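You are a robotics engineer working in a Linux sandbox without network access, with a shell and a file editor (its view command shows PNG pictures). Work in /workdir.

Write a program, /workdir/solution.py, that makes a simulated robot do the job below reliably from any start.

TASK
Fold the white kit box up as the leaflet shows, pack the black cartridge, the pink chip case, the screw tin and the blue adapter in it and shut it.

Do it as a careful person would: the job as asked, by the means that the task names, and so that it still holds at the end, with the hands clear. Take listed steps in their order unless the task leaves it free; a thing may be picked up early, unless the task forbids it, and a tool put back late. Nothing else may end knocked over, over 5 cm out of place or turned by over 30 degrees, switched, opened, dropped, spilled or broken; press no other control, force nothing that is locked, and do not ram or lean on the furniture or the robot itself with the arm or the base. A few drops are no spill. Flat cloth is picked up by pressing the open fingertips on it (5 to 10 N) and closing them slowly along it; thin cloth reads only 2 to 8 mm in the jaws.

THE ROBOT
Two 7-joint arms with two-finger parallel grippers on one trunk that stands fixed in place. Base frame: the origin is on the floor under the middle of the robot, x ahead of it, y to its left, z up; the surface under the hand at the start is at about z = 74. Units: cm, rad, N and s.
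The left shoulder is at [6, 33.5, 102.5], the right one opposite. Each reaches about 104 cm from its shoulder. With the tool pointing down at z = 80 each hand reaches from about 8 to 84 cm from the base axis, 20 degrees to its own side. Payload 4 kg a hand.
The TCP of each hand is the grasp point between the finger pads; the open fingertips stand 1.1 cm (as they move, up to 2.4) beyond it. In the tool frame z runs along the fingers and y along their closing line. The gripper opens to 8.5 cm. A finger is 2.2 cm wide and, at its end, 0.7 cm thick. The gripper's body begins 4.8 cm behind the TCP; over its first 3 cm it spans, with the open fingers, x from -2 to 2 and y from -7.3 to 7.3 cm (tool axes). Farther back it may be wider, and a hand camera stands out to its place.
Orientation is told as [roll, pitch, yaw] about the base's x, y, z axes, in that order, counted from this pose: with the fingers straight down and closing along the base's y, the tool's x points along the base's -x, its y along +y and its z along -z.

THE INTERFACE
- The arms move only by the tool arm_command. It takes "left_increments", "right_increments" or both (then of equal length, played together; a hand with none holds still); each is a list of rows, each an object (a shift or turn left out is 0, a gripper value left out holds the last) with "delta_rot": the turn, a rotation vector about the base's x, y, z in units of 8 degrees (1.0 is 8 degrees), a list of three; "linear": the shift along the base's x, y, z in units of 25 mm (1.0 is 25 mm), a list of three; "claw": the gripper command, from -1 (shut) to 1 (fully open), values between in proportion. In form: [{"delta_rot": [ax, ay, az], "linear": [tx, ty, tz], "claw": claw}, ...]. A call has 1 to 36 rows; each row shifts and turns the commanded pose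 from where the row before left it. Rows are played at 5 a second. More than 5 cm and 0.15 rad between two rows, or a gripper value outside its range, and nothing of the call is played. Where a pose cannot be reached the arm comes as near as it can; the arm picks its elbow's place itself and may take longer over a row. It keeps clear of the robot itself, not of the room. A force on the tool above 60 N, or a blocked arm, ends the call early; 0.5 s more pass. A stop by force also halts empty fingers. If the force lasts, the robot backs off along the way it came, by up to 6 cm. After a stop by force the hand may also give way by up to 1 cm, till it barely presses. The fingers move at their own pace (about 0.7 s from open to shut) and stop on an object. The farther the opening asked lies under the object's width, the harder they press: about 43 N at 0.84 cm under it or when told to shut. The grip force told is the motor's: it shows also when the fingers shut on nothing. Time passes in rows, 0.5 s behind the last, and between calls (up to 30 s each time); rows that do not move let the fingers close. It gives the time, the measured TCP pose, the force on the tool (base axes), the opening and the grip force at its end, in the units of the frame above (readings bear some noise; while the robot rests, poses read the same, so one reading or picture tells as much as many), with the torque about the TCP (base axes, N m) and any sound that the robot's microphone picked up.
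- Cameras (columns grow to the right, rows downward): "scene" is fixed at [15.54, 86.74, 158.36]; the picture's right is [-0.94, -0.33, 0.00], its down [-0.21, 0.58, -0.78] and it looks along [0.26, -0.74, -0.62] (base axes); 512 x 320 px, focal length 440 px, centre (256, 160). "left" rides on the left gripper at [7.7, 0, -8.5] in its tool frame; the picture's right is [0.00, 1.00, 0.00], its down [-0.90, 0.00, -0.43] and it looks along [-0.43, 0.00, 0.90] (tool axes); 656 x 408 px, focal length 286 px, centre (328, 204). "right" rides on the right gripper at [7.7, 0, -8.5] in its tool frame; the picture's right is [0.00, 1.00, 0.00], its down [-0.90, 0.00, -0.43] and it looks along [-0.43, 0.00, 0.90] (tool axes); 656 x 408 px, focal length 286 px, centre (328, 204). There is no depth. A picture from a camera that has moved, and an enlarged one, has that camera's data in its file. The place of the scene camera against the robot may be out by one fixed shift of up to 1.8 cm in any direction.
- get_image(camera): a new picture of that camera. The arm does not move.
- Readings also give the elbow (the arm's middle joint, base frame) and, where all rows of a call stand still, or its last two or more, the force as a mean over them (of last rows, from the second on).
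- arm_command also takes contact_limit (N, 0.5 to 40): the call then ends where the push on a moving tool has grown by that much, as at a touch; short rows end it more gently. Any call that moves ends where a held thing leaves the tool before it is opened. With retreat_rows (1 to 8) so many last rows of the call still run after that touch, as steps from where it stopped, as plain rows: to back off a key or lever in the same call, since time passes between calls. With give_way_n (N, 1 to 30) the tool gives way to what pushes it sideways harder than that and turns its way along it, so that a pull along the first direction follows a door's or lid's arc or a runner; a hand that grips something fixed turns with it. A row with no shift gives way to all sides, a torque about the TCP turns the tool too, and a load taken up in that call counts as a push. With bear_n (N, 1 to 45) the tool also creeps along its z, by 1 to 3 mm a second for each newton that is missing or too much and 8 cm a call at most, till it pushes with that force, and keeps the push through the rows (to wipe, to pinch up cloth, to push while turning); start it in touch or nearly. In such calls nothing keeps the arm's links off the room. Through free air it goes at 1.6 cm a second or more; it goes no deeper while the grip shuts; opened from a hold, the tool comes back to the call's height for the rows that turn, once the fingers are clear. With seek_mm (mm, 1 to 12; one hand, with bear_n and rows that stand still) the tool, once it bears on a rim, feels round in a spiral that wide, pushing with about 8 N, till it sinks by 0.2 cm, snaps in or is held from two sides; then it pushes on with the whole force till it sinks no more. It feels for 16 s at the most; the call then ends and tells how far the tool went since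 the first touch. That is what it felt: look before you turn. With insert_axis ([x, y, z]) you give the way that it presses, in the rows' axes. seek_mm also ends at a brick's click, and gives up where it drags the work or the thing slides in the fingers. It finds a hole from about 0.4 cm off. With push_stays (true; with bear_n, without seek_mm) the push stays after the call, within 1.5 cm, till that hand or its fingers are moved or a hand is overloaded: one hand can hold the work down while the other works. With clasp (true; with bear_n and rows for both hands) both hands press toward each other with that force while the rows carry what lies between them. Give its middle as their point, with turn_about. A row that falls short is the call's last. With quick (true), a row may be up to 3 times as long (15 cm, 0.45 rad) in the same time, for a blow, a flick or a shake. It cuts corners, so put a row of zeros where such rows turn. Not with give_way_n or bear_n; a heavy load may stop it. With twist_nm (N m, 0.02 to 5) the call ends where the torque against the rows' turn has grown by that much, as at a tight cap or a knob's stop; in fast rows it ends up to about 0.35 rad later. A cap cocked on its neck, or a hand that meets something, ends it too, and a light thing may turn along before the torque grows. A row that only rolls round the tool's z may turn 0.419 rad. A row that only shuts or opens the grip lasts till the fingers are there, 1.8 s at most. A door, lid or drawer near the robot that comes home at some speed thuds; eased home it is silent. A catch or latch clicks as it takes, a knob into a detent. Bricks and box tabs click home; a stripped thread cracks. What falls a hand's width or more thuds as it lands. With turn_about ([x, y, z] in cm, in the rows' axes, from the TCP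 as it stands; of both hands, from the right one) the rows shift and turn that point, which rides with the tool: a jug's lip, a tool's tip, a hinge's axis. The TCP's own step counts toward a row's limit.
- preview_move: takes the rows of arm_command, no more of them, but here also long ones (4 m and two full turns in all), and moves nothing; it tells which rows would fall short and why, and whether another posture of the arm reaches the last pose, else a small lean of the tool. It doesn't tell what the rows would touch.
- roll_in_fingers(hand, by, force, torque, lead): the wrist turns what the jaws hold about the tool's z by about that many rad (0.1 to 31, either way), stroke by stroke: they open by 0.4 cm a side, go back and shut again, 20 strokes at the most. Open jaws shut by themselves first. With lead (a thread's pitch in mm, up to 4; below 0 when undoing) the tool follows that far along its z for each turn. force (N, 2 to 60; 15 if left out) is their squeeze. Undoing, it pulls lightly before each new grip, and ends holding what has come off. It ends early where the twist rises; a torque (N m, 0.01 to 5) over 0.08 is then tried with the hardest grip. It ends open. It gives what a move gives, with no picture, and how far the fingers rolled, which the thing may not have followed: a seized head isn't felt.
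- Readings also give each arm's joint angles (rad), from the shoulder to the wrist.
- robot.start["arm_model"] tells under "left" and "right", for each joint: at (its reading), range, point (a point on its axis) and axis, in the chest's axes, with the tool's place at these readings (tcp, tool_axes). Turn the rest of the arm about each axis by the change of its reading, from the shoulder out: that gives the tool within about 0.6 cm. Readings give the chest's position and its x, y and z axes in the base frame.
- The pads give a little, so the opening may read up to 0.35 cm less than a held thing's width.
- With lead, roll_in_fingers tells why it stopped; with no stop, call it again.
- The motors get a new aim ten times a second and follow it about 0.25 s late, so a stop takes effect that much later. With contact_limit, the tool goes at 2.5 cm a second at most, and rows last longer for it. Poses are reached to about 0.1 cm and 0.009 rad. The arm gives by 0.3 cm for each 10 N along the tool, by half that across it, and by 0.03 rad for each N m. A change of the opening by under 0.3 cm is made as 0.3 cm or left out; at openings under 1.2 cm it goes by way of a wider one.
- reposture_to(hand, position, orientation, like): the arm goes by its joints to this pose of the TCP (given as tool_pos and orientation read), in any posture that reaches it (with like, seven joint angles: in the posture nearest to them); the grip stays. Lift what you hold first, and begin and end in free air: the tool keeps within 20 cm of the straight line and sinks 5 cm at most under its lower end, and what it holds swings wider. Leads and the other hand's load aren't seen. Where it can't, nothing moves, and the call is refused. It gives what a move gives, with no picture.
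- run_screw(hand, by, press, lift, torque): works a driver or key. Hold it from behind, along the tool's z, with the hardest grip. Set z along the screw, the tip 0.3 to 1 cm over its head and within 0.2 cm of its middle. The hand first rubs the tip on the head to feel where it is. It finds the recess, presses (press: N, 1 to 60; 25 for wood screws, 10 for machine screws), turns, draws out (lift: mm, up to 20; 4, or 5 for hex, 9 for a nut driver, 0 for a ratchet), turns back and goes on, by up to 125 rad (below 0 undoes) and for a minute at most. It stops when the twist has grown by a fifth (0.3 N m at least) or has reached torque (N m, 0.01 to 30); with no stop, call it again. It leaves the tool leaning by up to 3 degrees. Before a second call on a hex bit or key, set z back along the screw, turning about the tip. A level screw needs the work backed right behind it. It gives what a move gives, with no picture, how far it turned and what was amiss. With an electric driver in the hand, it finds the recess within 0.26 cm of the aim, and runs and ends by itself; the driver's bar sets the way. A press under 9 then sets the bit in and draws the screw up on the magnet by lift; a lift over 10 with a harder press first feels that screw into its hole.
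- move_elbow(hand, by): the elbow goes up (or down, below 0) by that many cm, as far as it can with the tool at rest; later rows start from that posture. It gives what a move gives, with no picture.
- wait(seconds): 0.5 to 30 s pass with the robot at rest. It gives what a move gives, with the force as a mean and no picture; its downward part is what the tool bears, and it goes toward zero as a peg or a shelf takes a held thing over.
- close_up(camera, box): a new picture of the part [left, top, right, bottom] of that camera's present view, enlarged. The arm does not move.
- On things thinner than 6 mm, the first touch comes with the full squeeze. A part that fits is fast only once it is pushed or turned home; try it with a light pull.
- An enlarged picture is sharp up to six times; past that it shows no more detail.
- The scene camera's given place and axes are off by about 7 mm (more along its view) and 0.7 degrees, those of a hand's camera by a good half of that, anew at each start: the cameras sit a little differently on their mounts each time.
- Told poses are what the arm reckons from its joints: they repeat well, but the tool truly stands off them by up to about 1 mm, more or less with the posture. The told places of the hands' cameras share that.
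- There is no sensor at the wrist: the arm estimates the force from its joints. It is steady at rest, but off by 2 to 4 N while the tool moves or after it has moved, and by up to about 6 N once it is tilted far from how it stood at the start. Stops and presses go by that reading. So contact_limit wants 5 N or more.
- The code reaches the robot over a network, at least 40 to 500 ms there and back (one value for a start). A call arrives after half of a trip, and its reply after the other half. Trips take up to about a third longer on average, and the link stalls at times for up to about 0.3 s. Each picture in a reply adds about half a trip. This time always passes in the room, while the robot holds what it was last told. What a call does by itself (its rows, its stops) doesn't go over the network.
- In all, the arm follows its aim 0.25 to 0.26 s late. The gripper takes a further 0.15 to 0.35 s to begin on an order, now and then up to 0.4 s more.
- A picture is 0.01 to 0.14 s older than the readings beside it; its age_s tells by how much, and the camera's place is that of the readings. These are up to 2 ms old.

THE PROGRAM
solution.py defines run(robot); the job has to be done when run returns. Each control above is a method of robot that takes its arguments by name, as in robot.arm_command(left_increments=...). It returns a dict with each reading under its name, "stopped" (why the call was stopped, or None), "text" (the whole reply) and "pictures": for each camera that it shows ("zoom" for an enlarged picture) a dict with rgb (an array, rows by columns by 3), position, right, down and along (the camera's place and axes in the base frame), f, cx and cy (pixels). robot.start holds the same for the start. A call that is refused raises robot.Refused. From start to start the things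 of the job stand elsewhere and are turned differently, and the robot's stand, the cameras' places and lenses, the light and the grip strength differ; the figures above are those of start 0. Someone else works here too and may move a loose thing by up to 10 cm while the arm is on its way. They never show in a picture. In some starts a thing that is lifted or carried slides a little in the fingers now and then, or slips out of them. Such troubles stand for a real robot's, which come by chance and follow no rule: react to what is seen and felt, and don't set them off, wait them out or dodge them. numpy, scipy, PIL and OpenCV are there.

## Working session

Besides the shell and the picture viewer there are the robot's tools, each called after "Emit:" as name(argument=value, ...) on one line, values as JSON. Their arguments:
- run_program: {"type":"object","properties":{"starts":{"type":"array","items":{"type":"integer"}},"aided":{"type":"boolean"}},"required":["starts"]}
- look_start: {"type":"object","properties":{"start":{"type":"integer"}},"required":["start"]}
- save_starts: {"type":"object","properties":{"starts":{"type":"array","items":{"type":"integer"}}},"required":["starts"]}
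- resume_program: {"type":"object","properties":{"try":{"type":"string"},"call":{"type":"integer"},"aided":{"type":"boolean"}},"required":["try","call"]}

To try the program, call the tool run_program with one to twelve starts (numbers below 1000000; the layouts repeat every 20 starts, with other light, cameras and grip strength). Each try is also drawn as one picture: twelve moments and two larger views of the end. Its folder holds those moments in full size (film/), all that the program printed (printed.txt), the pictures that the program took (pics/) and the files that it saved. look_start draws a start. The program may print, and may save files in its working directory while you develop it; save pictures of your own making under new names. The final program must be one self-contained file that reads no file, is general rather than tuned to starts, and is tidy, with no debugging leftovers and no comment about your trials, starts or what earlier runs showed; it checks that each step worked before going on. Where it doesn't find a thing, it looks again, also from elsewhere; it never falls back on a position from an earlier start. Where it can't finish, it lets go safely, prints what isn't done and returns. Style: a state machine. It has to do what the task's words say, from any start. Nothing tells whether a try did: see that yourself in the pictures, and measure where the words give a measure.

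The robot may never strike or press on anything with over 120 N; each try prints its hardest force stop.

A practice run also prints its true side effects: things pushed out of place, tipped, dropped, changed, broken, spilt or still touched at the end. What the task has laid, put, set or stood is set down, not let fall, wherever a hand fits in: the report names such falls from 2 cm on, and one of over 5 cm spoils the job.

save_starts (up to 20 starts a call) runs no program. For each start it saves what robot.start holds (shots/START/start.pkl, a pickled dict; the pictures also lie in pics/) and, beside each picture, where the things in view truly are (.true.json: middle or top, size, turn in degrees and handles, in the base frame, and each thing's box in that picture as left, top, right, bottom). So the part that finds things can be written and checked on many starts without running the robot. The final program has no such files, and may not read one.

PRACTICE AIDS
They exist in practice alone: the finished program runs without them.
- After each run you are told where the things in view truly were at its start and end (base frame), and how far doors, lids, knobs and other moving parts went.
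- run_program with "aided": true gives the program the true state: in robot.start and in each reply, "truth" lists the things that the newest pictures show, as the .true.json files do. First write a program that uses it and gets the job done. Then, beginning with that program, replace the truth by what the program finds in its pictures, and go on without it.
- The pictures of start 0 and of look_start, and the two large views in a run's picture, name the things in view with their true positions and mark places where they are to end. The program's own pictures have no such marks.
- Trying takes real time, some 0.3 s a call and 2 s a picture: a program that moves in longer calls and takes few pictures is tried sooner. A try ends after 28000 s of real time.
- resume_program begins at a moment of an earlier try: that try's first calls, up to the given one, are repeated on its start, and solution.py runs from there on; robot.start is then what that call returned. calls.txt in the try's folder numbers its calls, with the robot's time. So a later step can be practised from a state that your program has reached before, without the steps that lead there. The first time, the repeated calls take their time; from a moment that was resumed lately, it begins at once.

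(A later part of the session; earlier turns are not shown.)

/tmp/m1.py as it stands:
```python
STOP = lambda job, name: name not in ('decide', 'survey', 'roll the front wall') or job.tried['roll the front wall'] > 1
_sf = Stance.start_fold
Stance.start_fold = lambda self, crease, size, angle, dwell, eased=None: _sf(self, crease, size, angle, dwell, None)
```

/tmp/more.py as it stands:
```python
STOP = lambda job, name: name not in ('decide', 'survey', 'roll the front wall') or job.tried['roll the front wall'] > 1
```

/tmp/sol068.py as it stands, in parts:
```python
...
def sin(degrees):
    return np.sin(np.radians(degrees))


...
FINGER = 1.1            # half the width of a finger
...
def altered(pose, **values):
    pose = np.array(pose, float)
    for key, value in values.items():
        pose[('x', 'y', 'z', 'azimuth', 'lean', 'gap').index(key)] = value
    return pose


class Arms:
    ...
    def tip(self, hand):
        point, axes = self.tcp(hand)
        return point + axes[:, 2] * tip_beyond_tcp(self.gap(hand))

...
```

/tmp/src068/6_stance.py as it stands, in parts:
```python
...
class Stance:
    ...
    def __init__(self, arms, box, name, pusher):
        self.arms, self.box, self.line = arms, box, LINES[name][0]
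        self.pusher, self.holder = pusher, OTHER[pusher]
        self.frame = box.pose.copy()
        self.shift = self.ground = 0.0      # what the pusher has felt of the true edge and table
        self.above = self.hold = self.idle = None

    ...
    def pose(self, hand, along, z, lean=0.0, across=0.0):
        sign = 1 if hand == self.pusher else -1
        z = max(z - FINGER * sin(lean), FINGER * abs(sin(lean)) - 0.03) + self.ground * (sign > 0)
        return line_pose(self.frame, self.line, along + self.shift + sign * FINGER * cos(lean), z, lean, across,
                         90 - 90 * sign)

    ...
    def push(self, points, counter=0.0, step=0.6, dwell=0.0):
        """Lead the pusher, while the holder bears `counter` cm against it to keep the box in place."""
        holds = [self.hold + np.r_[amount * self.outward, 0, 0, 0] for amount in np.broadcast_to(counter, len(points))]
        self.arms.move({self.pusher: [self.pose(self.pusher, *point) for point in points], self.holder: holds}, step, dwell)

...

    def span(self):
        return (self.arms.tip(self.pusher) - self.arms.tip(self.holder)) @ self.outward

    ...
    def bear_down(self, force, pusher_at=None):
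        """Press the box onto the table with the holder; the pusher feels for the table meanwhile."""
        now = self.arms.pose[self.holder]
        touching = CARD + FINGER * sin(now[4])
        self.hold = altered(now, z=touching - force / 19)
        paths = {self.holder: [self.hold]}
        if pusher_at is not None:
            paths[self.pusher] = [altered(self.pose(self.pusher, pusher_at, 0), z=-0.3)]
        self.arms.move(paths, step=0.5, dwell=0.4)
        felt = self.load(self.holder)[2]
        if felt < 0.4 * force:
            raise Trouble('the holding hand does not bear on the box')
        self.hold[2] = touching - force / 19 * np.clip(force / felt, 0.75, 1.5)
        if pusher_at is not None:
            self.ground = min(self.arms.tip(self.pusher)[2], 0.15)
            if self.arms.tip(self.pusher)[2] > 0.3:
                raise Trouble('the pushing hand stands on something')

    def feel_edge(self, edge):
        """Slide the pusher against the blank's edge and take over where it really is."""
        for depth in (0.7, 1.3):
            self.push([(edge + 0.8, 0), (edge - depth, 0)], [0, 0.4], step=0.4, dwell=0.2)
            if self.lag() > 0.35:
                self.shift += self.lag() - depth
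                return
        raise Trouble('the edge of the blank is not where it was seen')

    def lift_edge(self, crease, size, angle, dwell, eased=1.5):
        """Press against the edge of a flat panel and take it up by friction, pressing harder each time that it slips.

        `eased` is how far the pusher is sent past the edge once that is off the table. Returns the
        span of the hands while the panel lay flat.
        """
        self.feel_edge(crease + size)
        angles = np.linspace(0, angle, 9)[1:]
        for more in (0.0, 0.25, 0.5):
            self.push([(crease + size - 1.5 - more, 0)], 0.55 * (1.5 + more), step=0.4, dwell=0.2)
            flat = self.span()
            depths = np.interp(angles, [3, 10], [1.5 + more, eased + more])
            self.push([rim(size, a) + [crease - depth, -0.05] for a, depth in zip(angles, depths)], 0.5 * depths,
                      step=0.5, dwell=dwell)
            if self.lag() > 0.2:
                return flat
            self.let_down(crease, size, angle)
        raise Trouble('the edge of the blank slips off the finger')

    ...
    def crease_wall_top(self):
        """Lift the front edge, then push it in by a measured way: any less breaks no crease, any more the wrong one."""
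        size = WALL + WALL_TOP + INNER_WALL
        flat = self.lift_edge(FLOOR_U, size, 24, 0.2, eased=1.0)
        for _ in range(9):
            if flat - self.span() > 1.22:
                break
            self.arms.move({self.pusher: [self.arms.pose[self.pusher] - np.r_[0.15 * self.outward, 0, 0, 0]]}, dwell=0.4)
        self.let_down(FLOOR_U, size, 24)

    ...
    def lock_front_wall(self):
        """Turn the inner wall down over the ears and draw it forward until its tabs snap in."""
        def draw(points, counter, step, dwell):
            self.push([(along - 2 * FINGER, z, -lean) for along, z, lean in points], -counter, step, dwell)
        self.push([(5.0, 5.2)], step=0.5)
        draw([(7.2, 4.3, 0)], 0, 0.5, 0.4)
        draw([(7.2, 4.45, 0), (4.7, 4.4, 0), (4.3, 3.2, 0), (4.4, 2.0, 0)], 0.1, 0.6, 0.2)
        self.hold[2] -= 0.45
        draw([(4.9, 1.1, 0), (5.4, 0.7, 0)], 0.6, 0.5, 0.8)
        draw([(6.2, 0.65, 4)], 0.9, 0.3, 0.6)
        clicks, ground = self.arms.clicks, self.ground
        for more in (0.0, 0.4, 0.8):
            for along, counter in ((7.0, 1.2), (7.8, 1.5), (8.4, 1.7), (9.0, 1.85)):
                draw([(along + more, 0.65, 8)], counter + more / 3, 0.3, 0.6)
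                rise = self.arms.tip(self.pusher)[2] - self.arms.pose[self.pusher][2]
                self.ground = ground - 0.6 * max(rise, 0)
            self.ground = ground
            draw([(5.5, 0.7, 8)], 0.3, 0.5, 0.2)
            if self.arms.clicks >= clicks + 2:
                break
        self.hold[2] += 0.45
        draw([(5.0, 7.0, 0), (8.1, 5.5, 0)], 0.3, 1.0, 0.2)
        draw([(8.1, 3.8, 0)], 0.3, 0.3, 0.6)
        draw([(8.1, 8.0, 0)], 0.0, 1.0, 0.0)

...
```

```bash
cd /workdir && python3 - <<'E'
import re
L=open(f'/workdir/runs/068_start74/log.txt').read().split('\n')
i=[k for k,l in enumerate(L) if l.startswith('#247')][0]
print('\n'.join(l[:120] for l in L[i+1:i+85] if 'j7' not in l and '~look' not in l))
L=open(f'/workdir/runs/068_start79/log.txt').read().split('\n')
i=[k for k,l in enumerate(L) if l.startswith('!!')][0]
print('----');print('\n'.join(l[:120] for l in L[i-16:i+28] if 'j7' not in l and '~look' not in l))
E
```

```text
#248 L[20.0 1.2 1.63|0 1 -1] R[20.0 -13.7 1.08|1 -1 0] 
#249 L[20.0 1.1 0.62|1 5 16] R[20.0 -13.7 -0.04|1 -1 3] 
#252 L[19.9 1.0 0.59|4 12 26] R[19.9 -12.7 0.24|2 -9 1]  wr=3
#253 L[19.9 0.6 0.59|3 11 26] R[19.9 -12.6 0.47|4 -18 1]  wr=6
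#254 L[19.8 0.5 0.60|2 9 24] R[20.0 -10.3 2.28|-0 -0 1]  wr=4
#255 L[19.8 0.6 0.63|-1 -4 21] R[20.0 -13.6 0.04|2 0 0] 
#256 L[19.8 0.5 0.59|3 12 26] R[19.9 -12.6 0.73|4 -19 2]  wr=15
#257 L[19.8 0.5 0.59|2 11 26] R[19.9 -10.9 2.98|-0 -8 6]  wr=64
#258 L[19.8 0.5 0.63|0 -6 19] R[20.0 -13.7 0.03|1 0 1]  wr=31
#259 L[19.8 0.5 0.63|2 -2 21] R[19.9 -9.2 2.74|0 -6 0]  wr=94
#260 L[19.8 0.5 0.61|1 -4 20] R[19.9 -6.7 0.98|-1 -2 5]  wr=164
#261 L[19.8 0.5 0.61|1 -4 20] R[20.0 -11.9 8.04|1 -0 1]  wr=93
== fold the flap None #265 t=673
#270 L[31.0 -0.1 5.22|1 -2 -1] R[16.0 0.1 5.63|-0 -0 1] 
#271 L[31.1 -0.1 1.26|1 0 2] R[16.0 0.0 1.52|1 0 1] 
#272 L[31.0 -0.1 0.01|0 -1 0] R[16.0 0.1 0.59|-4 2 19] 
#275 L[29.4 -0.1 0.31|1 -2 0] R[16.2 0.0 0.59|-9 3 27] 
#276 L[30.3 -0.1 0.37|17 -2 1] R[16.2 0.0 0.59|-9 3 28] 
#277 L[30.3 -0.1 0.36|17 -2 0] R[16.5 -0.1 0.58|-10 2 30] 
#278 L[28.0 -0.1 2.50|1 1 -1] R[16.6 -0.1 0.58|-8 2 28] 
#279 L[31.3 -0.0 0.20|2 -1 0] R[16.6 -0.1 0.61|6 -0 22] 
#280 L[30.3 -0.1 0.33|22 1 1] R[16.6 -0.1 0.58|-10 2 29] 
#281 L[27.7 -0.1 2.51|2 0 -1] R[16.6 -0.1 0.58|-8 1 28] 
#282 L[31.3 -0.1 0.25|-1 1 0] R[16.6 -0.1 0.61|5 1 22] 
#283 L[30.4 -0.0 0.36|23 -0 0] R[16.7 -0.1 0.58|-11 3 30] 
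#284 L[27.5 0.0 2.45|1 -0 0] R[16.7 -0.1 0.58|-9 2 28] 
#285 L[31.3 -0.1 0.25|-1 -1 1] R[16.7 -0.1 0.61|7 -1 22] 
!!  the edge of the blank slips off the finger
== survey None #285 t=722
   ~survey #300 26.7s q0.88 box(45.3 -18.1 59.7) sight bl,pi,sc,bl,
== fold the flap None #300 t=754
#304 L[31.0 0.1 4.91|1 -1 1] R[16.0 0.0 5.57|0 0 1] 
#305 L[31.0 0.1 0.89|1 -1 -0] R[16.0 0.1 1.57|1 1 2] 
#306 L[31.0 0.1 -0.01|1 2 8] R[16.0 0.1 0.59|-7 3 21] 
#309 L[30.2 0.1 -0.01|10 -2 0] R[16.2 0.0 0.57|-13 6 29] 
#310 L[30.2 0.1 -0.00|18 -1 1] R[16.6 -0.1 0.58|-13 4 28] 
#311 L[29.1 0.1 2.57|14 1 8] R[16.6 -0.1 0.58|-10 3 27]  fp=47
#312 L[31.2 0.1 -0.01|0 0 4] R[16.6 -0.1 0.61|0 1 22]  fp=21
#313 L[26.8 0.1 2.36|5 -1 -1] R[16.6 -0.1 0.60|-2 1 23]  fp=91
#314 L[26.6 0.1 2.38|5 -2 -1] R[16.6 -0.1 0.61|0 1 22]  fp=94
#315 L[29.5 0.1 7.92|-1 -2 -1] R[16.6 -0.1 0.61|0 0 22]  fp=51
== raise the lid None #319 t=819
#323 L[30.0 0.1 4.84|1 -1 -0] R[-7.9 0.1 9.74|1 -1 1] 
#324 L[30.0 0.1 0.85|1 -1 -0] R[-7.9 0.0 5.76|-1 -0 2] 
#325 R[-7.6 0.0 4.33|-8 3 20] 
#326 L[26.8 0.1 -0.01|8 -1 2]  fp=90
#327 L[25.7 0.1 5.89|10 0 1]  L=15 fp=68
#328 L[22.3 0.1 9.52|3 -1 -1]  L=35 fp=52
#330 L[12.9 0.1 0.65|2 0 -0]  B=8 L=68
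#331 L[10.5 0.0 4.16|5 -2 -1]  bl=87 br=87 B=60 L=46
#332 L[13.5 0.0 0.62|2 -0 3]  bl=83 br=83 B=31 L=38
#333 L[8.6 0.0 3.15|10 -1 -1]  bl=90 br=90 B=91 L=34 box(45.5 -18.1 0.4 y60 t2)
#335 R[-12.6 0.0 8.18|-1 -1 2]  B=46
== pack a part black cartridge #339 t=872
#341 L[44.4 -0.6 6.99|1 -1 -0|w6.8 0N]  black(68.4 14.7 0.9 y-128)
----
#152 L[20.3 13.8 5.11|-0 -3 -1] R[20.1 -1.3 5.51|0 -1 -0] 
#153 L[20.3 13.9 1.07|-1 -2 0] R[20.1 -1.3 1.55|0 -1 0] 
#154 L[20.3 13.8 -0.03|-0 -1 4] R[20.0 -1.3 0.63|-4 -5 22] 
#157 L[20.1 12.7 0.12|3 5 1] R[20.0 -1.2 0.61|-4 -12 26] 
#158 L[20.1 12.7 0.13|0 14 3] R[20.1 -0.9 0.62|-3 -11 25] 
#159 L[20.1 10.5 2.32|-0 -3 -1] R[20.1 -0.7 0.60|-3 -8 23] 
#160 L[20.2 13.8 0.07|1 -3 -1] R[20.1 -0.7 0.63|-3 2 20] 
#161 L[20.1 12.8 0.15|-1 16 2] R[20.2 -0.7 0.60|-3 -12 23] 
#162 L[20.2 10.3 2.37|-1 0 -0] R[20.2 -0.6 0.60|-3 -9 24] 
#163 L[20.2 13.9 0.04|-0 -2 -1] R[20.2 -0.6 0.63|-2 5 19] 
#164 L[20.2 12.9 0.14|-0 21 -0] R[20.2 -0.6 0.60|-3 -12 24] 
#165 L[20.2 10.0 2.31|-1 -1 -3] R[20.2 -0.4 0.59|-2 -8 24] 
#166 L[20.2 13.9 0.03|1 -3 -1] R[20.2 -0.5 0.62|-1 6 19] 
!!  the edge of the blank slips off the finger
== survey left #166 t=395
   ~survey #181 18.3s q0.86 box(36.7 -4.9 -29.1) br=78/80 wl=3/0 sight bl,pi,sc,bl,
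== fold a wing left #181 t=427
#185 L[19.9 13.8 5.02|1 -3 0] R[20.1 -1.2 5.60|-0 -0 -1] 
#186 L[20.0 13.9 1.06|-1 -2 0] R[20.0 -1.2 1.53|-1 1 -1] 
#187 L[19.9 13.9 -0.04|-2 -2 5] R[20.2 -1.2 0.62|-4 -4 21] 
#190 L[19.9 12.7 0.09|0 3 1] R[20.1 -1.1 0.61|-6 -11 26] 
#191 L[19.9 12.7 0.09|-3 12 3] R[20.2 -0.7 0.60|-4 -12 24] 
#192 L[20.0 10.5 2.27|-1 -3 -1] R[20.3 -0.6 0.60|-4 -9 23]  wl=6
#193 L[19.9 13.8 0.02|1 -0 -0] R[20.3 -0.6 0.62|-3 2 19] 
#194 L[20.0 12.7 0.06|2 16 1] R[20.3 -0.5 0.61|-4 -12 23] 
#195 L[20.0 11.3 2.73|-1 9 7] R[20.3 -0.5 0.62|-3 -11 22]  wl=57
#196 L[19.9 13.8 -0.02|-1 -2 1] R[20.3 -0.5 0.64|-1 3 19]  wl=27
#197 L[19.9 9.4 2.61|-1 3 -3] R[20.3 -0.5 0.64|-2 -1 21]  wl=90
#198 L[20.0 6.8 0.90|-1 -0 4] R[20.3 -0.6 0.64|-1 2 20]  wl=164
#199 L[19.9 12.1 8.02|2 -2 -1] R[20.3 -0.6 0.64|-1 2 20]  wl=94
```

```bash
cd /workdir && python3 - <<'E'
p='src/6_stance.py'; s=open(p).read()
s=s.replace('''        self.shift = self.ground = 0.0      # what the pusher has felt of the true edge and table
''','''        self.shift = self.table = 0.0       # what the pusher has felt of the true edge and table
        self.ground = 0.0                   # the height to which it has to be sent to touch the table
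''')
s=s.replace("z = max(z - FINGER * sin(lean), FINGER * abs(sin(lean)) - 0.03) + self.ground * (sign > 0)",
            "z = max(z - FINGER * sin(lean), FINGER * abs(sin(lean)) + min(z, -0.03)) + self.ground * (sign > 0)")
s=s.replace('''            paths[self.pusher] = [altered(self.pose(self.pusher, pusher_at, 0), z=-0.3)]''','''            paths[self.pusher] = [self.pose(self.pusher, pusher_at, -0.4)]''')
s=s.replace('''            self.ground = min(self.arms.tip(self.pusher)[2], 0.15)
''','''            self.table = self.ground = min(self.arms.tip(self.pusher)[2], 0.05)
''')
s=s.replace('''    def feel_edge(self, edge):
        """Slide the pusher against the blank's edge and take over where it really is."""
        for depth in (0.7, 1.3):
            self.push([(edge + 0.8, 0), (edge - depth, 0)], [0, 0.4], step=0.4, dwell=0.2)
''','''    def skim(self, along):
        """Slide the pusher to this place, and send it lower until it does touch the table there."""
        for _ in range(4):
            self.push([(along, 0)], step=0.4, dwell=0.2)
            rise = self.arms.tip(self.pusher)[2] - self.table
            if rise < 0.05 or self.ground < -0.5:
                return
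            self.ground -= min(rise, 0.25)

    def feel_edge(self, edge):
        """Slide the pusher against the blank's edge and take over where it really is."""
        for depth in (0.7, 1.3):
            self.skim(edge + 0.6)
            self.push([(edge - depth, 0)], 0.4, step=0.4, dwell=0.2)
''')
s=s.replace('''            self.push([(crease + size - 1.5 - more, 0)], 0.55 * (1.5 + more), step=0.4, dwell=0.2)
''','''            if more or self.arms.tip(self.pusher)[2] > self.table + 0.06:
                self.push([(crease + size + 0.7, -0.2 - more)], step=0.4, dwell=0.2)
            self.push([(crease + size - 1.5 - more, -0.2 - more)], 0.55 * (1.5 + more), step=0.4, dwell=0.2)
''')
s=s.replace("flat - self.span() > 1.22","flat - self.span() > 1.28")
open(p,'w').write(s)
E
grep -n "ground" src/6_stance.py
echo "STOP = lambda job, name: name not in ('decide', 'survey', 'fold a wing', 'fold the flap')" > /tmp/m1.py; python3 v/resm.py /tmp/m1.py 'fold a wing' 068_start74:178 068_start79
```

```text
20:        self.ground = 0.0                   # the height to which it has to be sent to touch the table
29:        z = max(z - FINGER * sin(lean), FINGER * abs(sin(lean)) + min(z, -0.03)) + self.ground * (sign > 0)
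83:            self.table = self.ground = min(self.arms.tip(self.pusher)[2], 0.05)
92:            if rise < 0.05 or self.ground < -0.5:
94:            self.ground -= min(rise, 0.25)
194:        clicks, ground = self.arms.clicks, self.ground
199:                self.ground = ground - 0.6 * max(rise, 0)
200:            self.ground = ground
068_start74 178
068_start79 147
```

Emit:
resume_program(try="068_start74", call=178, aided=true)

```text
start 74: the program ran to its end; ended at 523 s after 47 calls; force stops 0; side effects: none; picture: runs/069_start74/film.png
truly, at the start (base frame, cm): white kit box middle [51.9, -6.9, 74.1], turned -73.0 degrees; black cartridge middle [68.3, 19.9, 74.9], turned 141.0 degrees; white kit box inside top [52.1, -6.9, 74.3], turned -73.0 degrees; pink chip case middle [42.7, 12.7, 75.0], turned -37.0 degrees; screw tin middle [65.4, -38.7, 75.0], turned 109.0 degrees; blue adapter middle [57.7, -29.5, 74.8], turned -96.0 degrees; white kit box right side middle [55.2, -17.2, 74.1], turned to 0.0 degrees (shut 90.0, open 0.0); joystick cover middle [54.5, -48.0, 76.3], turned -88.0 degrees; white kit box right front ear middle [45.8, -20.1, 74.1], turned to -0.0 degrees (shut 90.0, open 0.0); fire button middle [42.5, -44.5, 75.4], turned -90.0 degrees; white kit box right back ear middle [64.2, -14.3, 74.1], turned to 0.0 degrees (shut 90.0, open 0.0); fire button middle [42.5, -50.9, 75.4], turned -90.0 degrees; white kit box front wall middle [42.8, -9.8, 74.1], turned to -0.0 degrees (shut 90.0, open 0.0); white kit box wall top middle [40.4, -10.5, 74.1], turned to -0.0 degrees (shut 90.0, open 0.0); white kit box inner wall middle [38.1, -11.3, 74.1], turned to 0.0 degrees (shut 90.0, open 0.0); white kit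 box left side middle [48.7, 3.4, 74.1], turned to 0.0 degrees (shut 90.0, open 0.0)
truly, at the end (base frame, cm): white kit box middle [45.1, -18.1, 74.2], turned -31.0 degrees; black cartridge middle [68.3, 19.9, 74.9], turned 141.0 degrees; white kit box inside top [45.2, -18.0, 74.3], turned -31.0 degrees; pink chip case middle [42.7, 12.7, 75.0], turned -37.0 degrees; screw tin middle [65.4, -38.7, 75.0], turned 109.0 degrees; blue adapter middle [57.7, -29.5, 74.8], turned -96.0 degrees; white kit box lid flap middle [58.8, 4.7, 75.5], turned to 50.7 degrees (shut 90.0, open 0.0); white kit box lid middle [54.7, -2.1, 74.2], turned to 0.0 degrees (shut 90.0, open 0.0); white kit box left lid wing middle [47.9, 2.3, 75.8], turned to 93.7 degrees (shut 90.0, open 0.0); white kit box right lid wing middle [61.9, -6.1, 75.8], turned to 92.4 degrees (shut 90.0, open 0.0); white kit box back wall middle [50.1, -9.9, 74.2], turned to -0.1 degrees (shut 90.0, open 0.0); white kit box left back ear middle [43.6, -8.5, 76.3], turned to 81.2 degrees (shut 90.0, open 0.0); white kit box right back ear middle [54.3, -14.9, 76.3], turned to 81.4 degrees (shut 90.0, open 0.0); white kit box left side middle [37.7, -13.6, 76.3], turned to 89.8 degrees (shut 90.0, open 0.0); white kit box right side middle [52.6, -22.6, 76.3], turned to 89.6 degrees (shut 90.0, open 0.0); leaflet middle [93.6, -3.7, 87.3], turned -80.0 degrees
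truly, parts that move: white kit box right side turns from 90 (shut) to 0 (open) degrees: 0 at the start, 0 to 144 on the way, 89.6 at the end; white kit box right front ear turns from 90 (shut) to 0 (open) degrees: -0 at the start, -21.9 to 144.5 on the way, 89.5 at the end; white kit box right back ear turns from 90 (shut) to 0 (open) degrees: 0 at the start, -21.9 to 146.7 on the way, 81.4 at the end; white kit box front wall turns from 90 (shut) to 0 (open) degrees: -0 at the start, -0.1 to 90.7 on the way, 89.3 at the end; white kit box wall top turns from 90 (shut) to 0 (open) degrees: -0 at the start, -0 to 98.5 on the way, 88.4 at the end; white kit box inner wall turns from 90 (shut) to 0 (open) degrees: 0 at the start, -0.6 to 106.8 on the way, 90.7 at the end; white kit box left side turns from 90 (shut) to 0 (open) degrees: 0 at the start, 0 to 145.2 on the way, 89.8 at the end; white kit box left front ear turns from 90 (shut) to 0 (open) degrees: -0 at the start, -25.4 to 146.3 on the way, 89.5 at the end
calls 47 clock 522.3
```

Emit:
resume_program(try="068_start79", call=147, aided=true)

```text
start 79: the program ran to its end; ended at 493 s after 66 calls; force stops 0; side effects: none; picture: runs/070_start79/film.png
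truly, at the start (base frame, cm): white kit box middle [39.9, -13.1, 74.1], turned -98.0 degrees; black cartridge middle [59.0, 5.6, 74.9], turned -141.0 degrees; white kit box inside top [40.1, -13.1, 74.3], turned -98.0 degrees; pink chip case middle [50.0, 11.2, 75.0], turned 54.0 degrees; screw tin middle [32.8, -34.4, 75.0], turned 178.0 degrees; blue adapter middle [50.9, -36.3, 74.8], turned -17.0 degrees; joystick cover middle [44.5, -53.0, 76.3], turned -88.0 degrees; white kit box right back ear middle [47.8, -25.1, 74.1], turned to 0.0 degrees (shut 90.0, open 0.0); white kit box right lid wing middle [57.2, -25.5, 74.1], turned to 0.0 degrees (shut 90.0, open 0.0); white kit box left front ear middle [31.8, -1.0, 74.1], turned to -0.0 degrees (shut 90.0, open 0.0); white kit box left side middle [41.5, -2.4, 74.1], turned to 0.0 degrees (shut 90.0, open 0.0); white kit box right side middle [38.4, -23.8, 74.1], turned to 0.0 degrees (shut 90.0, open 0.0); fire button middle [32.5, -49.5, 75.4], turned -90.0 degrees; white kit box left back ear middle [50.9, -3.8, 74.1], turned to 0.0 degrees (shut 90.0, open 0.0); white kit box front wall middle [30.5, -11.7, 74.1], turned to -0.0 degrees (shut 90.0, open 0.0); white kit box wall top middle [28.0, -11.3, 74.1], turned to -0.0 degrees (shut 90.0, open 0.0)
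truly, at the end (base frame, cm): white kit box middle [36.8, -4.5, 74.2], turned -121.0 degrees; black cartridge middle [59.0, 5.6, 74.9], turned -141.0 degrees; white kit box inside top [36.9, -4.6, 74.3], turned -121.0 degrees; pink chip case middle [50.0, 11.2, 75.0], turned 54.0 degrees; screw tin middle [32.8, -34.4, 75.0], turned 178.0 degrees; blue adapter middle [50.9, -36.3, 74.8], turned -17.0 degrees; white kit box lid flap middle [59.7, -18.0, 75.5], turned to 49.5 degrees (shut 90.0, open 0.0); white kit box lid middle [52.8, -14.0, 74.2], turned to 0.0 degrees (shut 90.0, open 0.0); white kit box right lid wing middle [49.0, -21.0, 75.8], turned to 95.3 degrees (shut 90.0, open 0.0); white kit box left lid wing middle [57.2, -7.2, 75.8], turned to 94.8 degrees (shut 90.0, open 0.0); white kit box back wall middle [45.0, -9.4, 74.2], turned to -0.0 degrees (shut 90.0, open 0.0); white kit box right back ear middle [40.1, -13.7, 76.3], turned to 79.9 degrees (shut 90.0, open 0.0); white kit box left back ear middle [46.4, -2.9, 76.3], turned to 80.1 degrees (shut 90.0, open 0.0); leaflet middle [81.6, -11.0, 87.3], turned -82.0 degrees; white kit box right side middle [32.4, -11.9, 76.3], turned to 90.0 degrees (shut 90.0, open 0.0); white kit box left side middle [41.2, 3.0, 76.3], turned to 90.0 degrees (shut 90.0, open 0.0)
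truly, parts that move: white kit box right back ear turns from 90 (shut) to 0 (open) degrees: 0 at the start, -27.9 to 144 on the way, 79.9 at the end; white kit box right lid wing turns from 90 (shut) to 0 (open) degrees: 0 at the start, 0 to 167.3 on the way, 95.3 at the end; white kit box left front ear turns from 90 (shut) to 0 (open) degrees: -0 at the start, -24.7 to 149.2 on the way, 89.5 at the end; white kit box left side turns from 90 (shut) to 0 (open) degrees: 0 at the start, 0 to 145 on the way, 90 at the end; white kit box right side turns from 90 (shut) to 0 (open) degrees: 0 at the start, 0 to 146.5 on the way, 90 at the end; white kit box left back ear turns from 90 (shut) to 0 (open) degrees: 0 at the start, -24.7 to 144.4 on the way, 80.1 at the end; white kit box front wall turns from 90 (shut) to 0 (open) degrees: -0 at the start, -0.1 to 90.7 on the way, 89.3 at the end; white kit box wall top turns from 90 (shut) to 0 (open) degrees: -0 at the start, -0 to 98.3 on the way, 85.8 at the end
calls 66 clock 491.9
```

```bash
cd /workdir && for r in $(ls -d runs/069* runs/070*); do echo $r; grep -v "j7\|~look" $r/log.txt | cut -c1-110 | head -42; done
```

```text
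runs/069_start74
== survey None #0 t=424
== fold a wing right #0 t=424
#4 L[19.9 1.3 5.48|-0 -1 -2] R[19.9 -13.8 5.12|1 -1 2] 
#5 L[20.0 1.3 1.43|-1 -1 0] R[19.9 -13.8 0.99|-1 -1 1] 
#6 L[20.0 1.3 0.59|2 5 22] R[19.9 -13.8 -0.04|-1 -1 5] 
#8 get_image  I=91
#9 L[20.0 1.3 0.59|3 6 24] R[20.0 -13.2 -0.04|-0 -2 1] 
#10 L[20.0 1.2 0.59|2 11 24] R[20.0 -12.7 0.20|3 -10 0]  wr=2
#11 L[20.0 1.2 0.59|1 6 21] R[20.1 -13.1 -0.02|1 0 4]  wr=0
#12 L[19.9 0.7 0.59|3 11 24] R[19.8 -12.6 0.14|4 -20 1]  wr=2
#13 L[19.9 0.7 0.59|2 9 24] R[20.0 -10.3 2.27|-0 -2 1]  wr=7
#14 L[19.9 0.7 0.62|1 -6 18] R[20.0 -13.6 -0.01|1 -2 1] 
#15 L[19.9 0.7 0.62|1 -6 18] R[20.0 -13.5 -0.02|-1 -4 5] 
#16 L[19.8 0.5 0.58|3 9 23] R[19.9 -12.6 0.14|4 -21 4]  wr=9
#17 L[19.8 0.6 0.58|2 7 22] R[19.9 -10.4 2.49|2 -6 3]  wr=70 box(45.4 -18.2 0.2 y59)
#18 L[19.8 0.6 0.62|-1 -6 16] R[20.0 -13.6 0.02|1 -0 2]  wr=35
#19 L[19.8 0.6 0.61|-0 -1 18] R[19.9 -9.1 2.63|0 -5 -0]  wr=92
#20 L[19.9 0.7 0.62|-0 -3 18] R[20.0 -6.6 0.97|-1 -2 4]  wr=162
#21 L[19.9 0.7 0.62|-0 -3 18] R[20.0 -11.8 7.96|-0 -2 -0]  wr=92
== fold the flap None #25 t=476
#30 L[31.1 -0.1 5.07|0 -0 1] R[15.9 0.2 5.44|-0 2 1] 
#31 L[31.0 -0.1 1.05|1 -1 1] R[15.9 0.2 1.47|1 -1 0] 
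#32 L[31.0 -0.1 -0.01|0 1 6] R[15.9 0.2 0.57|-4 3 20] 
#35 L[30.7 -0.0 0.12|2 -1 1] R[15.9 0.2 0.56|-6 4 26] 
#36 L[30.7 0.0 -0.00|0 -1 1] R[15.9 0.2 0.56|-6 4 26] 
#37 L[30.2 -0.1 -0.00|10 -1 1] R[16.1 0.2 0.56|-11 3 27] 
#38 L[30.1 -0.1 -0.00|16 0 4] R[16.5 0.0 0.55|-11 3 28] 
#39 L[29.0 -0.1 2.65|13 1 7] R[16.5 0.0 0.55|-9 2 27]  fp=49
#40 L[31.2 -0.1 -0.01|2 -1 1] R[16.5 0.0 0.57|1 1 23]  fp=22
#41 L[26.7 0.1 2.37|7 -1 -1] R[16.5 0.0 0.57|-3 2 25]  fp=92
#42 L[26.7 0.1 2.38|6 -1 -1] R[16.5 0.0 0.57|1 1 24] 
#43 L[29.4 0.0 8.01|2 -1 -1] R[16.5 0.0 0.57|1 1 23]  fp=51
== raise the lid None #47 t=522
runs/070_start79
== survey None #0 t=352
== fold a wing left #0 t=352
#5 L[20.0 13.7 5.09|-1 -3 -2] R[20.0 -1.3 5.55|-0 -1 -0] 
#6 L[20.0 13.7 1.05|-0 -2 -0] R[20.1 -1.3 1.54|0 -1 -0] 
#7 L[20.0 13.7 -0.03|-1 -2 4] R[20.1 -1.3 0.62|-4 -4 22] 
#10 L[19.9 13.3 0.08|-0 -0 -1] R[20.0 -1.3 0.61|-5 -5 24] 
#11 L[19.9 13.3 -0.02|0 -0 -0] R[20.0 -1.3 0.61|-5 -4 25] 
#12 L[19.9 12.6 -0.02|2 6 3] R[20.0 -1.3 0.60|-5 -11 26] 
#13 L[19.9 12.5 -0.01|-1 15 7] R[20.2 -0.9 0.58|-2 -12 24] 
#14 L[19.9 11.5 2.57|-1 10 5] R[20.2 -0.9 0.59|-2 -11 24]  wl=47
#15 L[19.9 13.6 -0.05|-0 -0 2] R[20.2 -0.9 0.61|-2 1 21]  wl=21
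#16 L[19.9 9.2 2.49|1 3 -2] R[20.2 -0.9 0.61|-2 -3 22]  wl=90
#17 L[20.0 6.7 0.83|-0 2 2] R[20.2 -0.9 0.61|-1 1 21]  wl=166
#18 L[20.0 11.8 7.94|-0 -2 -2] R[20.2 -0.9 0.61|-2 0 21]  wl=95
== fold a wing right #22 t=398
#26 L[20.0 1.1 5.43|2 -1 -0] R[20.1 -13.8 5.25|-0 -1 -1] 
#27 L[20.0 1.2 1.46|-0 -3 0] R[20.1 -13.8 1.30|-0 -0 1] 
#28 L[20.1 1.2 0.58|-7 -2 14] R[20.1 -13.8 0.01|-2 -2 5] 
#31 L[20.0 1.4 0.58|-11 -1 23] R[20.0 -13.2 0.20|-0 -0 0] 
#32 L[20.0 1.4 0.58|-11 -1 23] R[20.1 -13.2 0.03|2 1 2] 
#33 L[20.1 1.4 0.58|-11 3 23] R[20.0 -12.7 0.03|-1 -13 5] 
#34 L[20.3 1.3 0.56|-7 6 21] R[20.0 -12.6 0.03|-2 -23 13] 
#35 L[20.4 1.5 0.56|-5 7 20] R[20.0 -11.6 2.28|-2 -19 8]  wr=40 box(37.1 -4.7 0.2 y-30)
#36 L[20.4 1.5 0.58|-4 -1 19] R[20.0 -13.8 0.01|-0 -0 2]  wr=17
#37 L[20.5 1.5 0.58|-4 1 19] R[20.1 -9.1 2.64|1 -5 0]  wr=88
#38 L[20.5 1.5 0.58|-3 -1 19] R[20.1 -6.7 0.81|0 -1 3]  wr=167
#39 L[20.5 1.5 0.58|-3 -1 20] R[20.0 -12.1 8.03|1 -0 -0]  wr=95
== fold the flap None #43 t=443
#48 L[16.1 -0.0 5.54|1 -1 0] R[31.2 -0.1 5.17|-2 -1 0] 
#49 L[16.1 -0.0 1.50|-1 -2 -1] R[31.1 -0.1 1.21|-1 -0 2] 
#50 L[16.1 0.0 0.60|-6 2 18] R[31.1 -0.1 0.03|-1 0 5] 
#53 L[16.1 0.1 0.59|-8 2 23] R[30.7 -0.0 0.20|0 -0 1] 
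#54 L[16.1 0.1 0.59|-8 3 23] R[30.7 0.0 0.04|-0 0 1] 
#55 L[16.3 0.0 0.56|-10 2 23] R[30.2 0.0 0.27|12 1 -0]  fp=3
#56 L[16.3 0.0 0.58|-2 1 19] R[30.8 0.1 0.02|-2 -0 4]  fp=0
#57 L[16.7 -0.1 0.57|-10 2 22] R[30.2 -0.1 0.17|18 2 -2]  fp=2
#58 L[16.7 -0.1 0.57|-9 1 21] R[28.9 -0.1 2.81|10 -1 7]  fp=52
#59 L[16.7 -0.1 0.60|3 -2 15] R[31.4 -0.0 0.05|-1 -1 -0]  fp=24
#60 L[16.7 -0.1 0.60|0 -1 17] R[26.8 -0.1 2.62|3 -2 -1]  fp=90
#61 L[16.7 -0.1 0.60|2 -2 16] R[26.8 -0.1 2.63|4 -1 -1]  fp=91
#62 L[16.7 -0.1 0.60|2 -2 16] R[29.6 0.0 8.07|1 -1 -0]  fp=50
== raise the lid None #66 t=492
```

```bash
cd /workdir && python3 - <<'E'
p='src/6_stance.py'; s=open(p).read()
old=s[s.index("        angles = np.linspace(0, angle, 9)[1:]\n"):s.index("            flat = self.span()")]
new='''        angles = np.linspace(0, angle, 9)[1:]
        sink = 0.2 + 2 * np.clip(self.rise(), 0, 0.25)      # in some postures the tip rides up under load
        for more in (0.0, 0.25, 0.5):
            if sink + more > 0.35:
                self.push([(crease + size + 0.5, 0), (crease + size + 0.4, -0.2)], step=0.4, dwell=0.2)
            self.push([(crease + size - 1.5 - more, -sink - more)], 0.55 * (1.5 + more), step=0.4, dwell=0.2)
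'''
s=s.replace(old,new)
s=s.replace('''            rise = self.arms.tip(self.pusher)[2] - self.table
            if rise < 0.05 or self.ground < -0.5:
                return
            self.ground -= min(rise, 0.25)
''','''            if self.rise() < 0.05 or self.ground < -0.5:
                return
            self.ground -= min(self.rise(), 0.25)
''')
s=s.replace('''    def span(self):''','''    def rise(self):
        return self.arms.tip(self.pusher)[2] - self.table

    def span(self):''')
s=s.replace('''                rise = self.arms.tip(self.pusher)[2] - self.arms.pose[self.pusher][2]
                self.ground = ground - 0.6 * max(rise, 0)''','''                self.ground = ground - 0.6 * max(self.arms.tip(self.pusher)[2] - self.arms.pose[self.pusher][2], 0)''')
open(p,'w').write(s)
E
V=0 ./build dev
```

```text
(no output)
```

Emit:
run_program(starts=[60,62,63,64,67,68,70,71,75,76,77,78], aided=true)

```text
start 60: the program ran to its end; ended at 750 s after 375 calls; force stops 0; side effects: none; picture: runs/071_start60/film.png
truly, at the start (base frame, cm): white kit box middle [43.8, -5.9, 74.1], turned -100.0 degrees; black cartridge middle [61.0, 23.0, 74.9], turned -94.0 degrees; white kit box inside top [43.9, -5.9, 74.3], turned -100.0 degrees; pink chip case middle [54.3, 14.2, 75.0], turned -179.0 degrees; screw tin middle [54.4, -28.2, 75.0], turned 50.0 degrees; blue adapter middle [40.5, -24.5, 74.8], turned -69.0 degrees; white kit box left side middle [45.7, 4.8, 74.1], turned to 0.0 degrees (shut 90.0, open 0.0); white kit box left back ear middle [55.0, 3.1, 74.1], turned to 0.0 degrees (shut 90.0, open 0.0); white kit box left front ear middle [36.0, 6.4, 74.1], turned to -0.0 degrees (shut 90.0, open 0.0); white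 kit box right back ear middle [51.3, -18.2, 74.1], turned to 0.0 degrees (shut 90.0, open 0.0); white kit box left lid wing middle [64.1, 0.5, 74.1], turned to 0.0 degrees (shut 90.0, open 0.0); white kit box right side middle [41.9, -16.6, 74.1], turned to 0.0 degrees (shut 90.0, open 0.0); nylon spacer middle [56.1, 41.7, 74.7], turned -90.0 degrees; white kit box right lid wing middle [60.7, -18.9, 74.1], turned to 0.0 degrees (shut 90.0, open 0.0); joystick cover middle [49.5, -48.0, 76.3], turned -88.0 degrees; white kit box back wall middle [53.2, -7.6, 74.1], turned to -0.0 degrees (shut 90.0, open 0.0)
truly, at the end (base frame, cm): white kit box inside top [40.0, -1.6, 74.3], turned -116.0 degrees; white kit box wall top middle [33.4, 1.5, 78.5], turned to 86.8 degrees (shut 90.0, open 0.0); white kit box front wall middle [33.1, 1.7, 76.3], turned to 89.3 degrees (shut 90.0, open 0.0); white kit box inner wall middle [33.8, 1.3, 76.4], turned to 92.3 degrees (shut 90.0, open 0.0); white kit box lid flap middle [34.1, 1.2, 76.2], turned to 86.3 degrees (shut 90.0, open 0.0); white kit box lid middle [40.4, -1.8, 78.2], turned to 93.6 degrees (shut 90.0, open 0.0); white kit box back wall middle [46.6, -4.8, 76.3], turned to 88.8 degrees (shut 90.0, open 0.0); white kit box right lid wing middle [36.7, -9.0, 76.5], turned to 94.9 degrees (shut 90.0, open 0.0); white kit box left lid wing middle [43.7, 5.6, 76.5], turned to 93.4 degrees (shut 90.0, open 0.0); white kit box right side middle [36.1, -9.4, 76.3], turned to 89.4 degrees (shut 90.0, open 0.0); white kit box left side middle [43.6, 6.3, 76.3], turned to 89.4 degrees (shut 90.0, open 0.0); leaflet middle [87.5, -1.7, 87.3], turned -91.0 degrees; joystick cover middle [49.5, -48.0, 76.3], turned -88.0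 degrees; fire button middle [37.5, -44.5, 75.4], turned -90.0 degrees
truly, parts that move: white kit box left side turns from 90 (shut) to 0 (open) degrees: 0 at the start, 0 to 145.5 on the way, 89.4 at the end; white kit box left back ear turns from 90 (shut) to 0 (open) degrees: 0 at the start, -25.9 to 145.6 on the way, 89.4 at the end; white kit box left front ear turns from 90 (shut) to 0 (open) degrees: -0 at the start, -26 to 146 on the way, 89.5 at the end; white kit box right back ear turns from 90 (shut) to 0 (open) degrees: 0 at the start, -27.9 to 147 on the way, 89.4 at the end; white kit box left lid wing turns from 90 (shut) to 0 (open) degrees: 0 at the start, 0 to 165 on the way, 93.4 at the end; white kit box right side turns from 90 (shut) to 0 (open) degrees: 0 at the start, 0 to 146.7 on the way, 89.4 at the end; white kit box right lid wing turns from 90 (shut) to 0 (open) degrees: 0 at the start, 0 to 167.6 on the way, 94.9 at the end; white kit box back wall turns from 90 (shut) to 0 (open) degrees: -0 at the start, -0.1 to 90.6 on the way, 88.8 at the end
The box is folded, packed and shut.
calls 375 clock 750.0

start 62: the program ran to its end; ended at 806 s after 365 calls; force stops 0; side effects: none; picture: runs/071_start62/film.png
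truly, at the start (base frame, cm): white kit box middle [40.0, 1.7, 74.1], turned -70.0 degrees; black cartridge middle [42.4, 26.7, 74.9], turned -58.0 degrees; white kit box inside top [40.1, 1.8, 74.3], turned -70.0 degrees; pink chip case middle [55.2, 27.5, 75.0], turned -51.0 degrees; screw tin middle [43.1, -23.8, 75.0], turned 172.0 degrees; blue adapter middle [32.4, -21.6, 74.8], turned 5.0 degrees; white kit box right back ear middle [52.6, -5.3, 74.1], turned to 0.0 degrees (shut 90.0, open 0.0); white kit box right side middle [43.6, -8.5, 74.1], turned to 0.0 degrees (shut 90.0, open 0.0); white kit box right lid wing middle [61.1, -1.2, 74.1], turned to 0.0 degrees (shut 90.0, open 0.0); white kit box right front ear middle [34.4, -11.8, 74.1], turned to -0.0 degrees (shut 90.0, open 0.0); white kit box left lid wing middle [54.5, 17.3, 74.1], turned to 0.0 degrees (shut 90.0, open 0.0); white kit box left back ear middle [45.3, 15.1, 74.1], turned to 0.0 degrees (shut 90.0, open 0.0); white kit box back wall middle [49.0, 4.9, 74.1], turned to -0.0 degrees (shut 90.0, open 0.0); joystick cover middle [44.5, -38.0, 76.3], turned -88.0 degrees; white kit box lid middle [57.5, 8.0, 74.1], turned to 0.0 degrees (shut 90.0, open 0.0); white kit box left side middle [36.3, 11.9, 74.1], turned to 0.0 degrees (shut 90.0, open 0.0)
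truly, at the end (base frame, cm): white kit box inside top [39.8, 1.3, 74.3], turned -63.0 degrees; white kit box wall top middle [33.3, -2.0, 78.5], turned to 87.3 degrees (shut 90.0, open 0.0); white kit box front wall middle [33.0, -2.1, 76.3], turned to 89.3 degrees (shut 90.0, open 0.0); white kit box inner wall middle [33.7, -1.8, 76.4], turned to 91.7 degrees (shut 90.0, open 0.0); white kit box lid flap middle [34.0, -1.6, 76.3], turned to 86.1 degrees (shut 90.0, open 0.0); white kit box lid middle [40.2, 1.5, 78.2], turned to 93.7 degrees (shut 90.0, open 0.0); white kit box back wall middle [46.3, 4.6, 76.3], turned to 88.3 degrees (shut 90.0, open 0.0); white kit box right lid wing middle [43.7, -5.8, 76.6], turned to 93.7 degrees (shut 90.0, open 0.0); white kit box left lid wing middle [36.3, 8.6, 76.6], turned to 93.8 degrees (shut 90.0, open 0.0); white kit box right side middle [43.6, -6.5, 76.3], turned to 89.4 degrees (shut 90.0, open 0.0); white kit box left side middle [35.7, 9.0, 76.3], turned to 89.4 degrees (shut 90.0, open 0.0); leaflet middle [84.6, -8.6, 87.3], turned -90.0 degrees; fire button middle [32.5, -34.5, 75.4], turned -90.0 degrees; joystick cover middle [44.5, -38.0, 76.3], turned -88.0 degrees; fire button middle [32.5, -40.9, 75.4], turned -90.0 degrees
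truly, parts that move: white kit box right back ear turns from 90 (shut) to 0 (open) degrees: 0 at the start, -26.4 to 145.4 on the way, 89.4 at the end; white kit box right side turns from 90 (shut) to 0 (open) degrees: 0 at the start, 0 to 145.6 on the way, 89.4 at the end; white kit box right lid wing turns from 90 (shut) to 0 (open) degrees: 0 at the start, 0 to 164.9 on the way, 93.7 at the end; white kit box right front ear turns from 90 (shut) to 0 (open) degrees: -0 at the start, -26.4 to 147 on the way, 89.5 at the end; white kit box left lid wing turns from 90 (shut) to 0 (open) degrees: 0 at the start, -0.1 to 165.4 on the way, 93.8 at the end; white kit box left back ear turns from 90 (shut) to 0 (open) degrees: 0 at the start, -32 to 145 on the way, 89.4 at the end; white kit box back wall turns from 90 (shut) to 0 (open) degrees: -0 at the start, -0.1 to 90.6 on the way, 88.3 at the end; white kit box lid turns from 90 (shut) to 0 (open) degrees: 0 at the start, 0 to 93.7 on the way, 93.7 at the end
fold the flap: the edge of the blank slips off the finger
The box is folded, packed and shut.
calls 365 clock 805.6

start 63: the program ran to its end; ended at 788 s after 363 calls; force stops 0; side effects: none; picture: runs/071_start63/film.png
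truly, at the start (base frame, cm): white kit box middle [46.3, -1.2, 74.1], turned -84.0 degrees; black cartridge middle [62.5, 24.1, 74.9], turned 18.0 degrees; white kit box inside top [46.4, -1.2, 74.3], turned -84.0 degrees; pink chip case middle [46.8, 18.5, 75.0], turned -139.0 degrees; screw tin middle [61.7, -18.1, 75.0], turned -139.0 degrees; blue adapter middle [38.3, -22.3, 74.8], turned -29.0 degrees; white kit box right side middle [47.5, -12.0, 74.1], turned to 0.0 degrees (shut 90.0, open 0.0); white kit box right back ear middle [56.9, -10.9, 74.1], turned to 0.0 degrees (shut 90.0, open 0.0); white kit box right front ear middle [37.8, -13.1, 74.1], turned to -0.0 degrees (shut 90.0, open 0.0); white kit box left back ear middle [54.5, 10.5, 74.1], turned to 0.0 degrees (shut 90.0, open 0.0); white kit box left side middle [45.0, 9.5, 74.1], turned to 0.0 degrees (shut 90.0, open 0.0); white kit box right lid wing middle [66.2, -8.9, 74.1], turned to 0.0 degrees (shut 90.0, open 0.0); white kit box back wall middle [55.8, -0.2, 74.1], turned to -0.0 degrees (shut 90.0, open 0.0); joystick cover middle [49.5, -43.0, 76.3], turned -88.0 degrees; white kit box front wall middle [36.7, -2.3, 74.1], turned to -0.0 degrees (shut 90.0, open 0.0); white kit box left lid wing middle [63.9, 10.7, 74.1], turned to 0.0 degrees (shut 90.0, open 0.0)
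truly, at the end (base frame, cm): white kit box inside top [44.9, -13.2, 74.3], turned -28.0 degrees; white kit box wall top middle [41.5, -19.6, 78.5], turned to 87.6 degrees (shut 90.0, open 0.0); white kit box front wall middle [41.3, -19.9, 76.3], turned to 89.3 degrees (shut 90.0, open 0.0); white kit box inner wall middle [41.7, -19.3, 76.4], turned to 91.5 degrees (shut 90.0, open 0.0); white kit box lid flap middle [41.8, -19.0, 76.3], turned to 88.2 degrees (shut 90.0, open 0.0); white kit box lid middle [45.1, -12.9, 78.2], turned to 91.9 degrees (shut 90.0, open 0.0); white kit box back wall middle [48.3, -6.8, 76.3], turned to 89.8 degrees (shut 90.0, open 0.0); white kit box left lid wing middle [37.8, -9.3, 76.6], turned to 92.2 degrees (shut 90.0, open 0.0); white kit box right lid wing middle [52.1, -16.9, 76.6], turned to 94.2 degrees (shut 90.0, open 0.0); white kit box left side middle [37.2, -9.3, 76.3], turned to 89.2 degrees (shut 90.0, open 0.0); white kit box right side middle [52.5, -17.5, 76.3], turned to 89.2 degrees (shut 90.0, open 0.0); fire button middle [37.5, -39.5, 75.4], turned -90.0 degrees; joystick cover middle [49.5, -43.0, 76.3], turned -88.0 degrees; leaflet middle [88.6, 6.8, 87.3], turned -81.0 degrees
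truly, parts that move: white kit box right side turns from 90 (shut) to 0 (open) degrees: 0 at the start, 0 to 145.7 on the way, 89.2 at the end; white kit box right back ear turns from 90 (shut) to 0 (open) degrees: 0 at the start, -26.5 to 146 on the way, 89.5 at the end; white kit box right front ear turns from 90 (shut) to 0 (open) degrees: -0 at the start, -26.6 to 148.7 on the way, 89.5 at the end; white kit box left back ear turns from 90 (shut) to 0 (open) degrees: 0 at the start, -27.9 to 143.1 on the way, 89.5 at the end; white kit box left side turns from 90 (shut) to 0 (open) degrees: 0 at the start, 0 to 146.5 on the way, 89.2 at the end; white kit box right lid wing turns from 90 (shut) to 0 (open) degrees: 0 at the start, 0 to 165.8 on the way, 94.2 at the end; white kit box back wall turns from 90 (shut) to 0 (open) degrees: -0 at the start, -0.1 to 90.7 on the way, 89.8 at the end; white kit box front wall turns from 90 (shut) to 0 (open) degrees: -0 at the start, -0.1 to 90.7 on the way, 89.3 at the end
The box is folded, packed and shut.
calls 363 clock 787.3

start 64: the program ran to its end; ended at 755 s after 385 calls; force stops 0; side effects: none; picture: runs/071_start64/film.png
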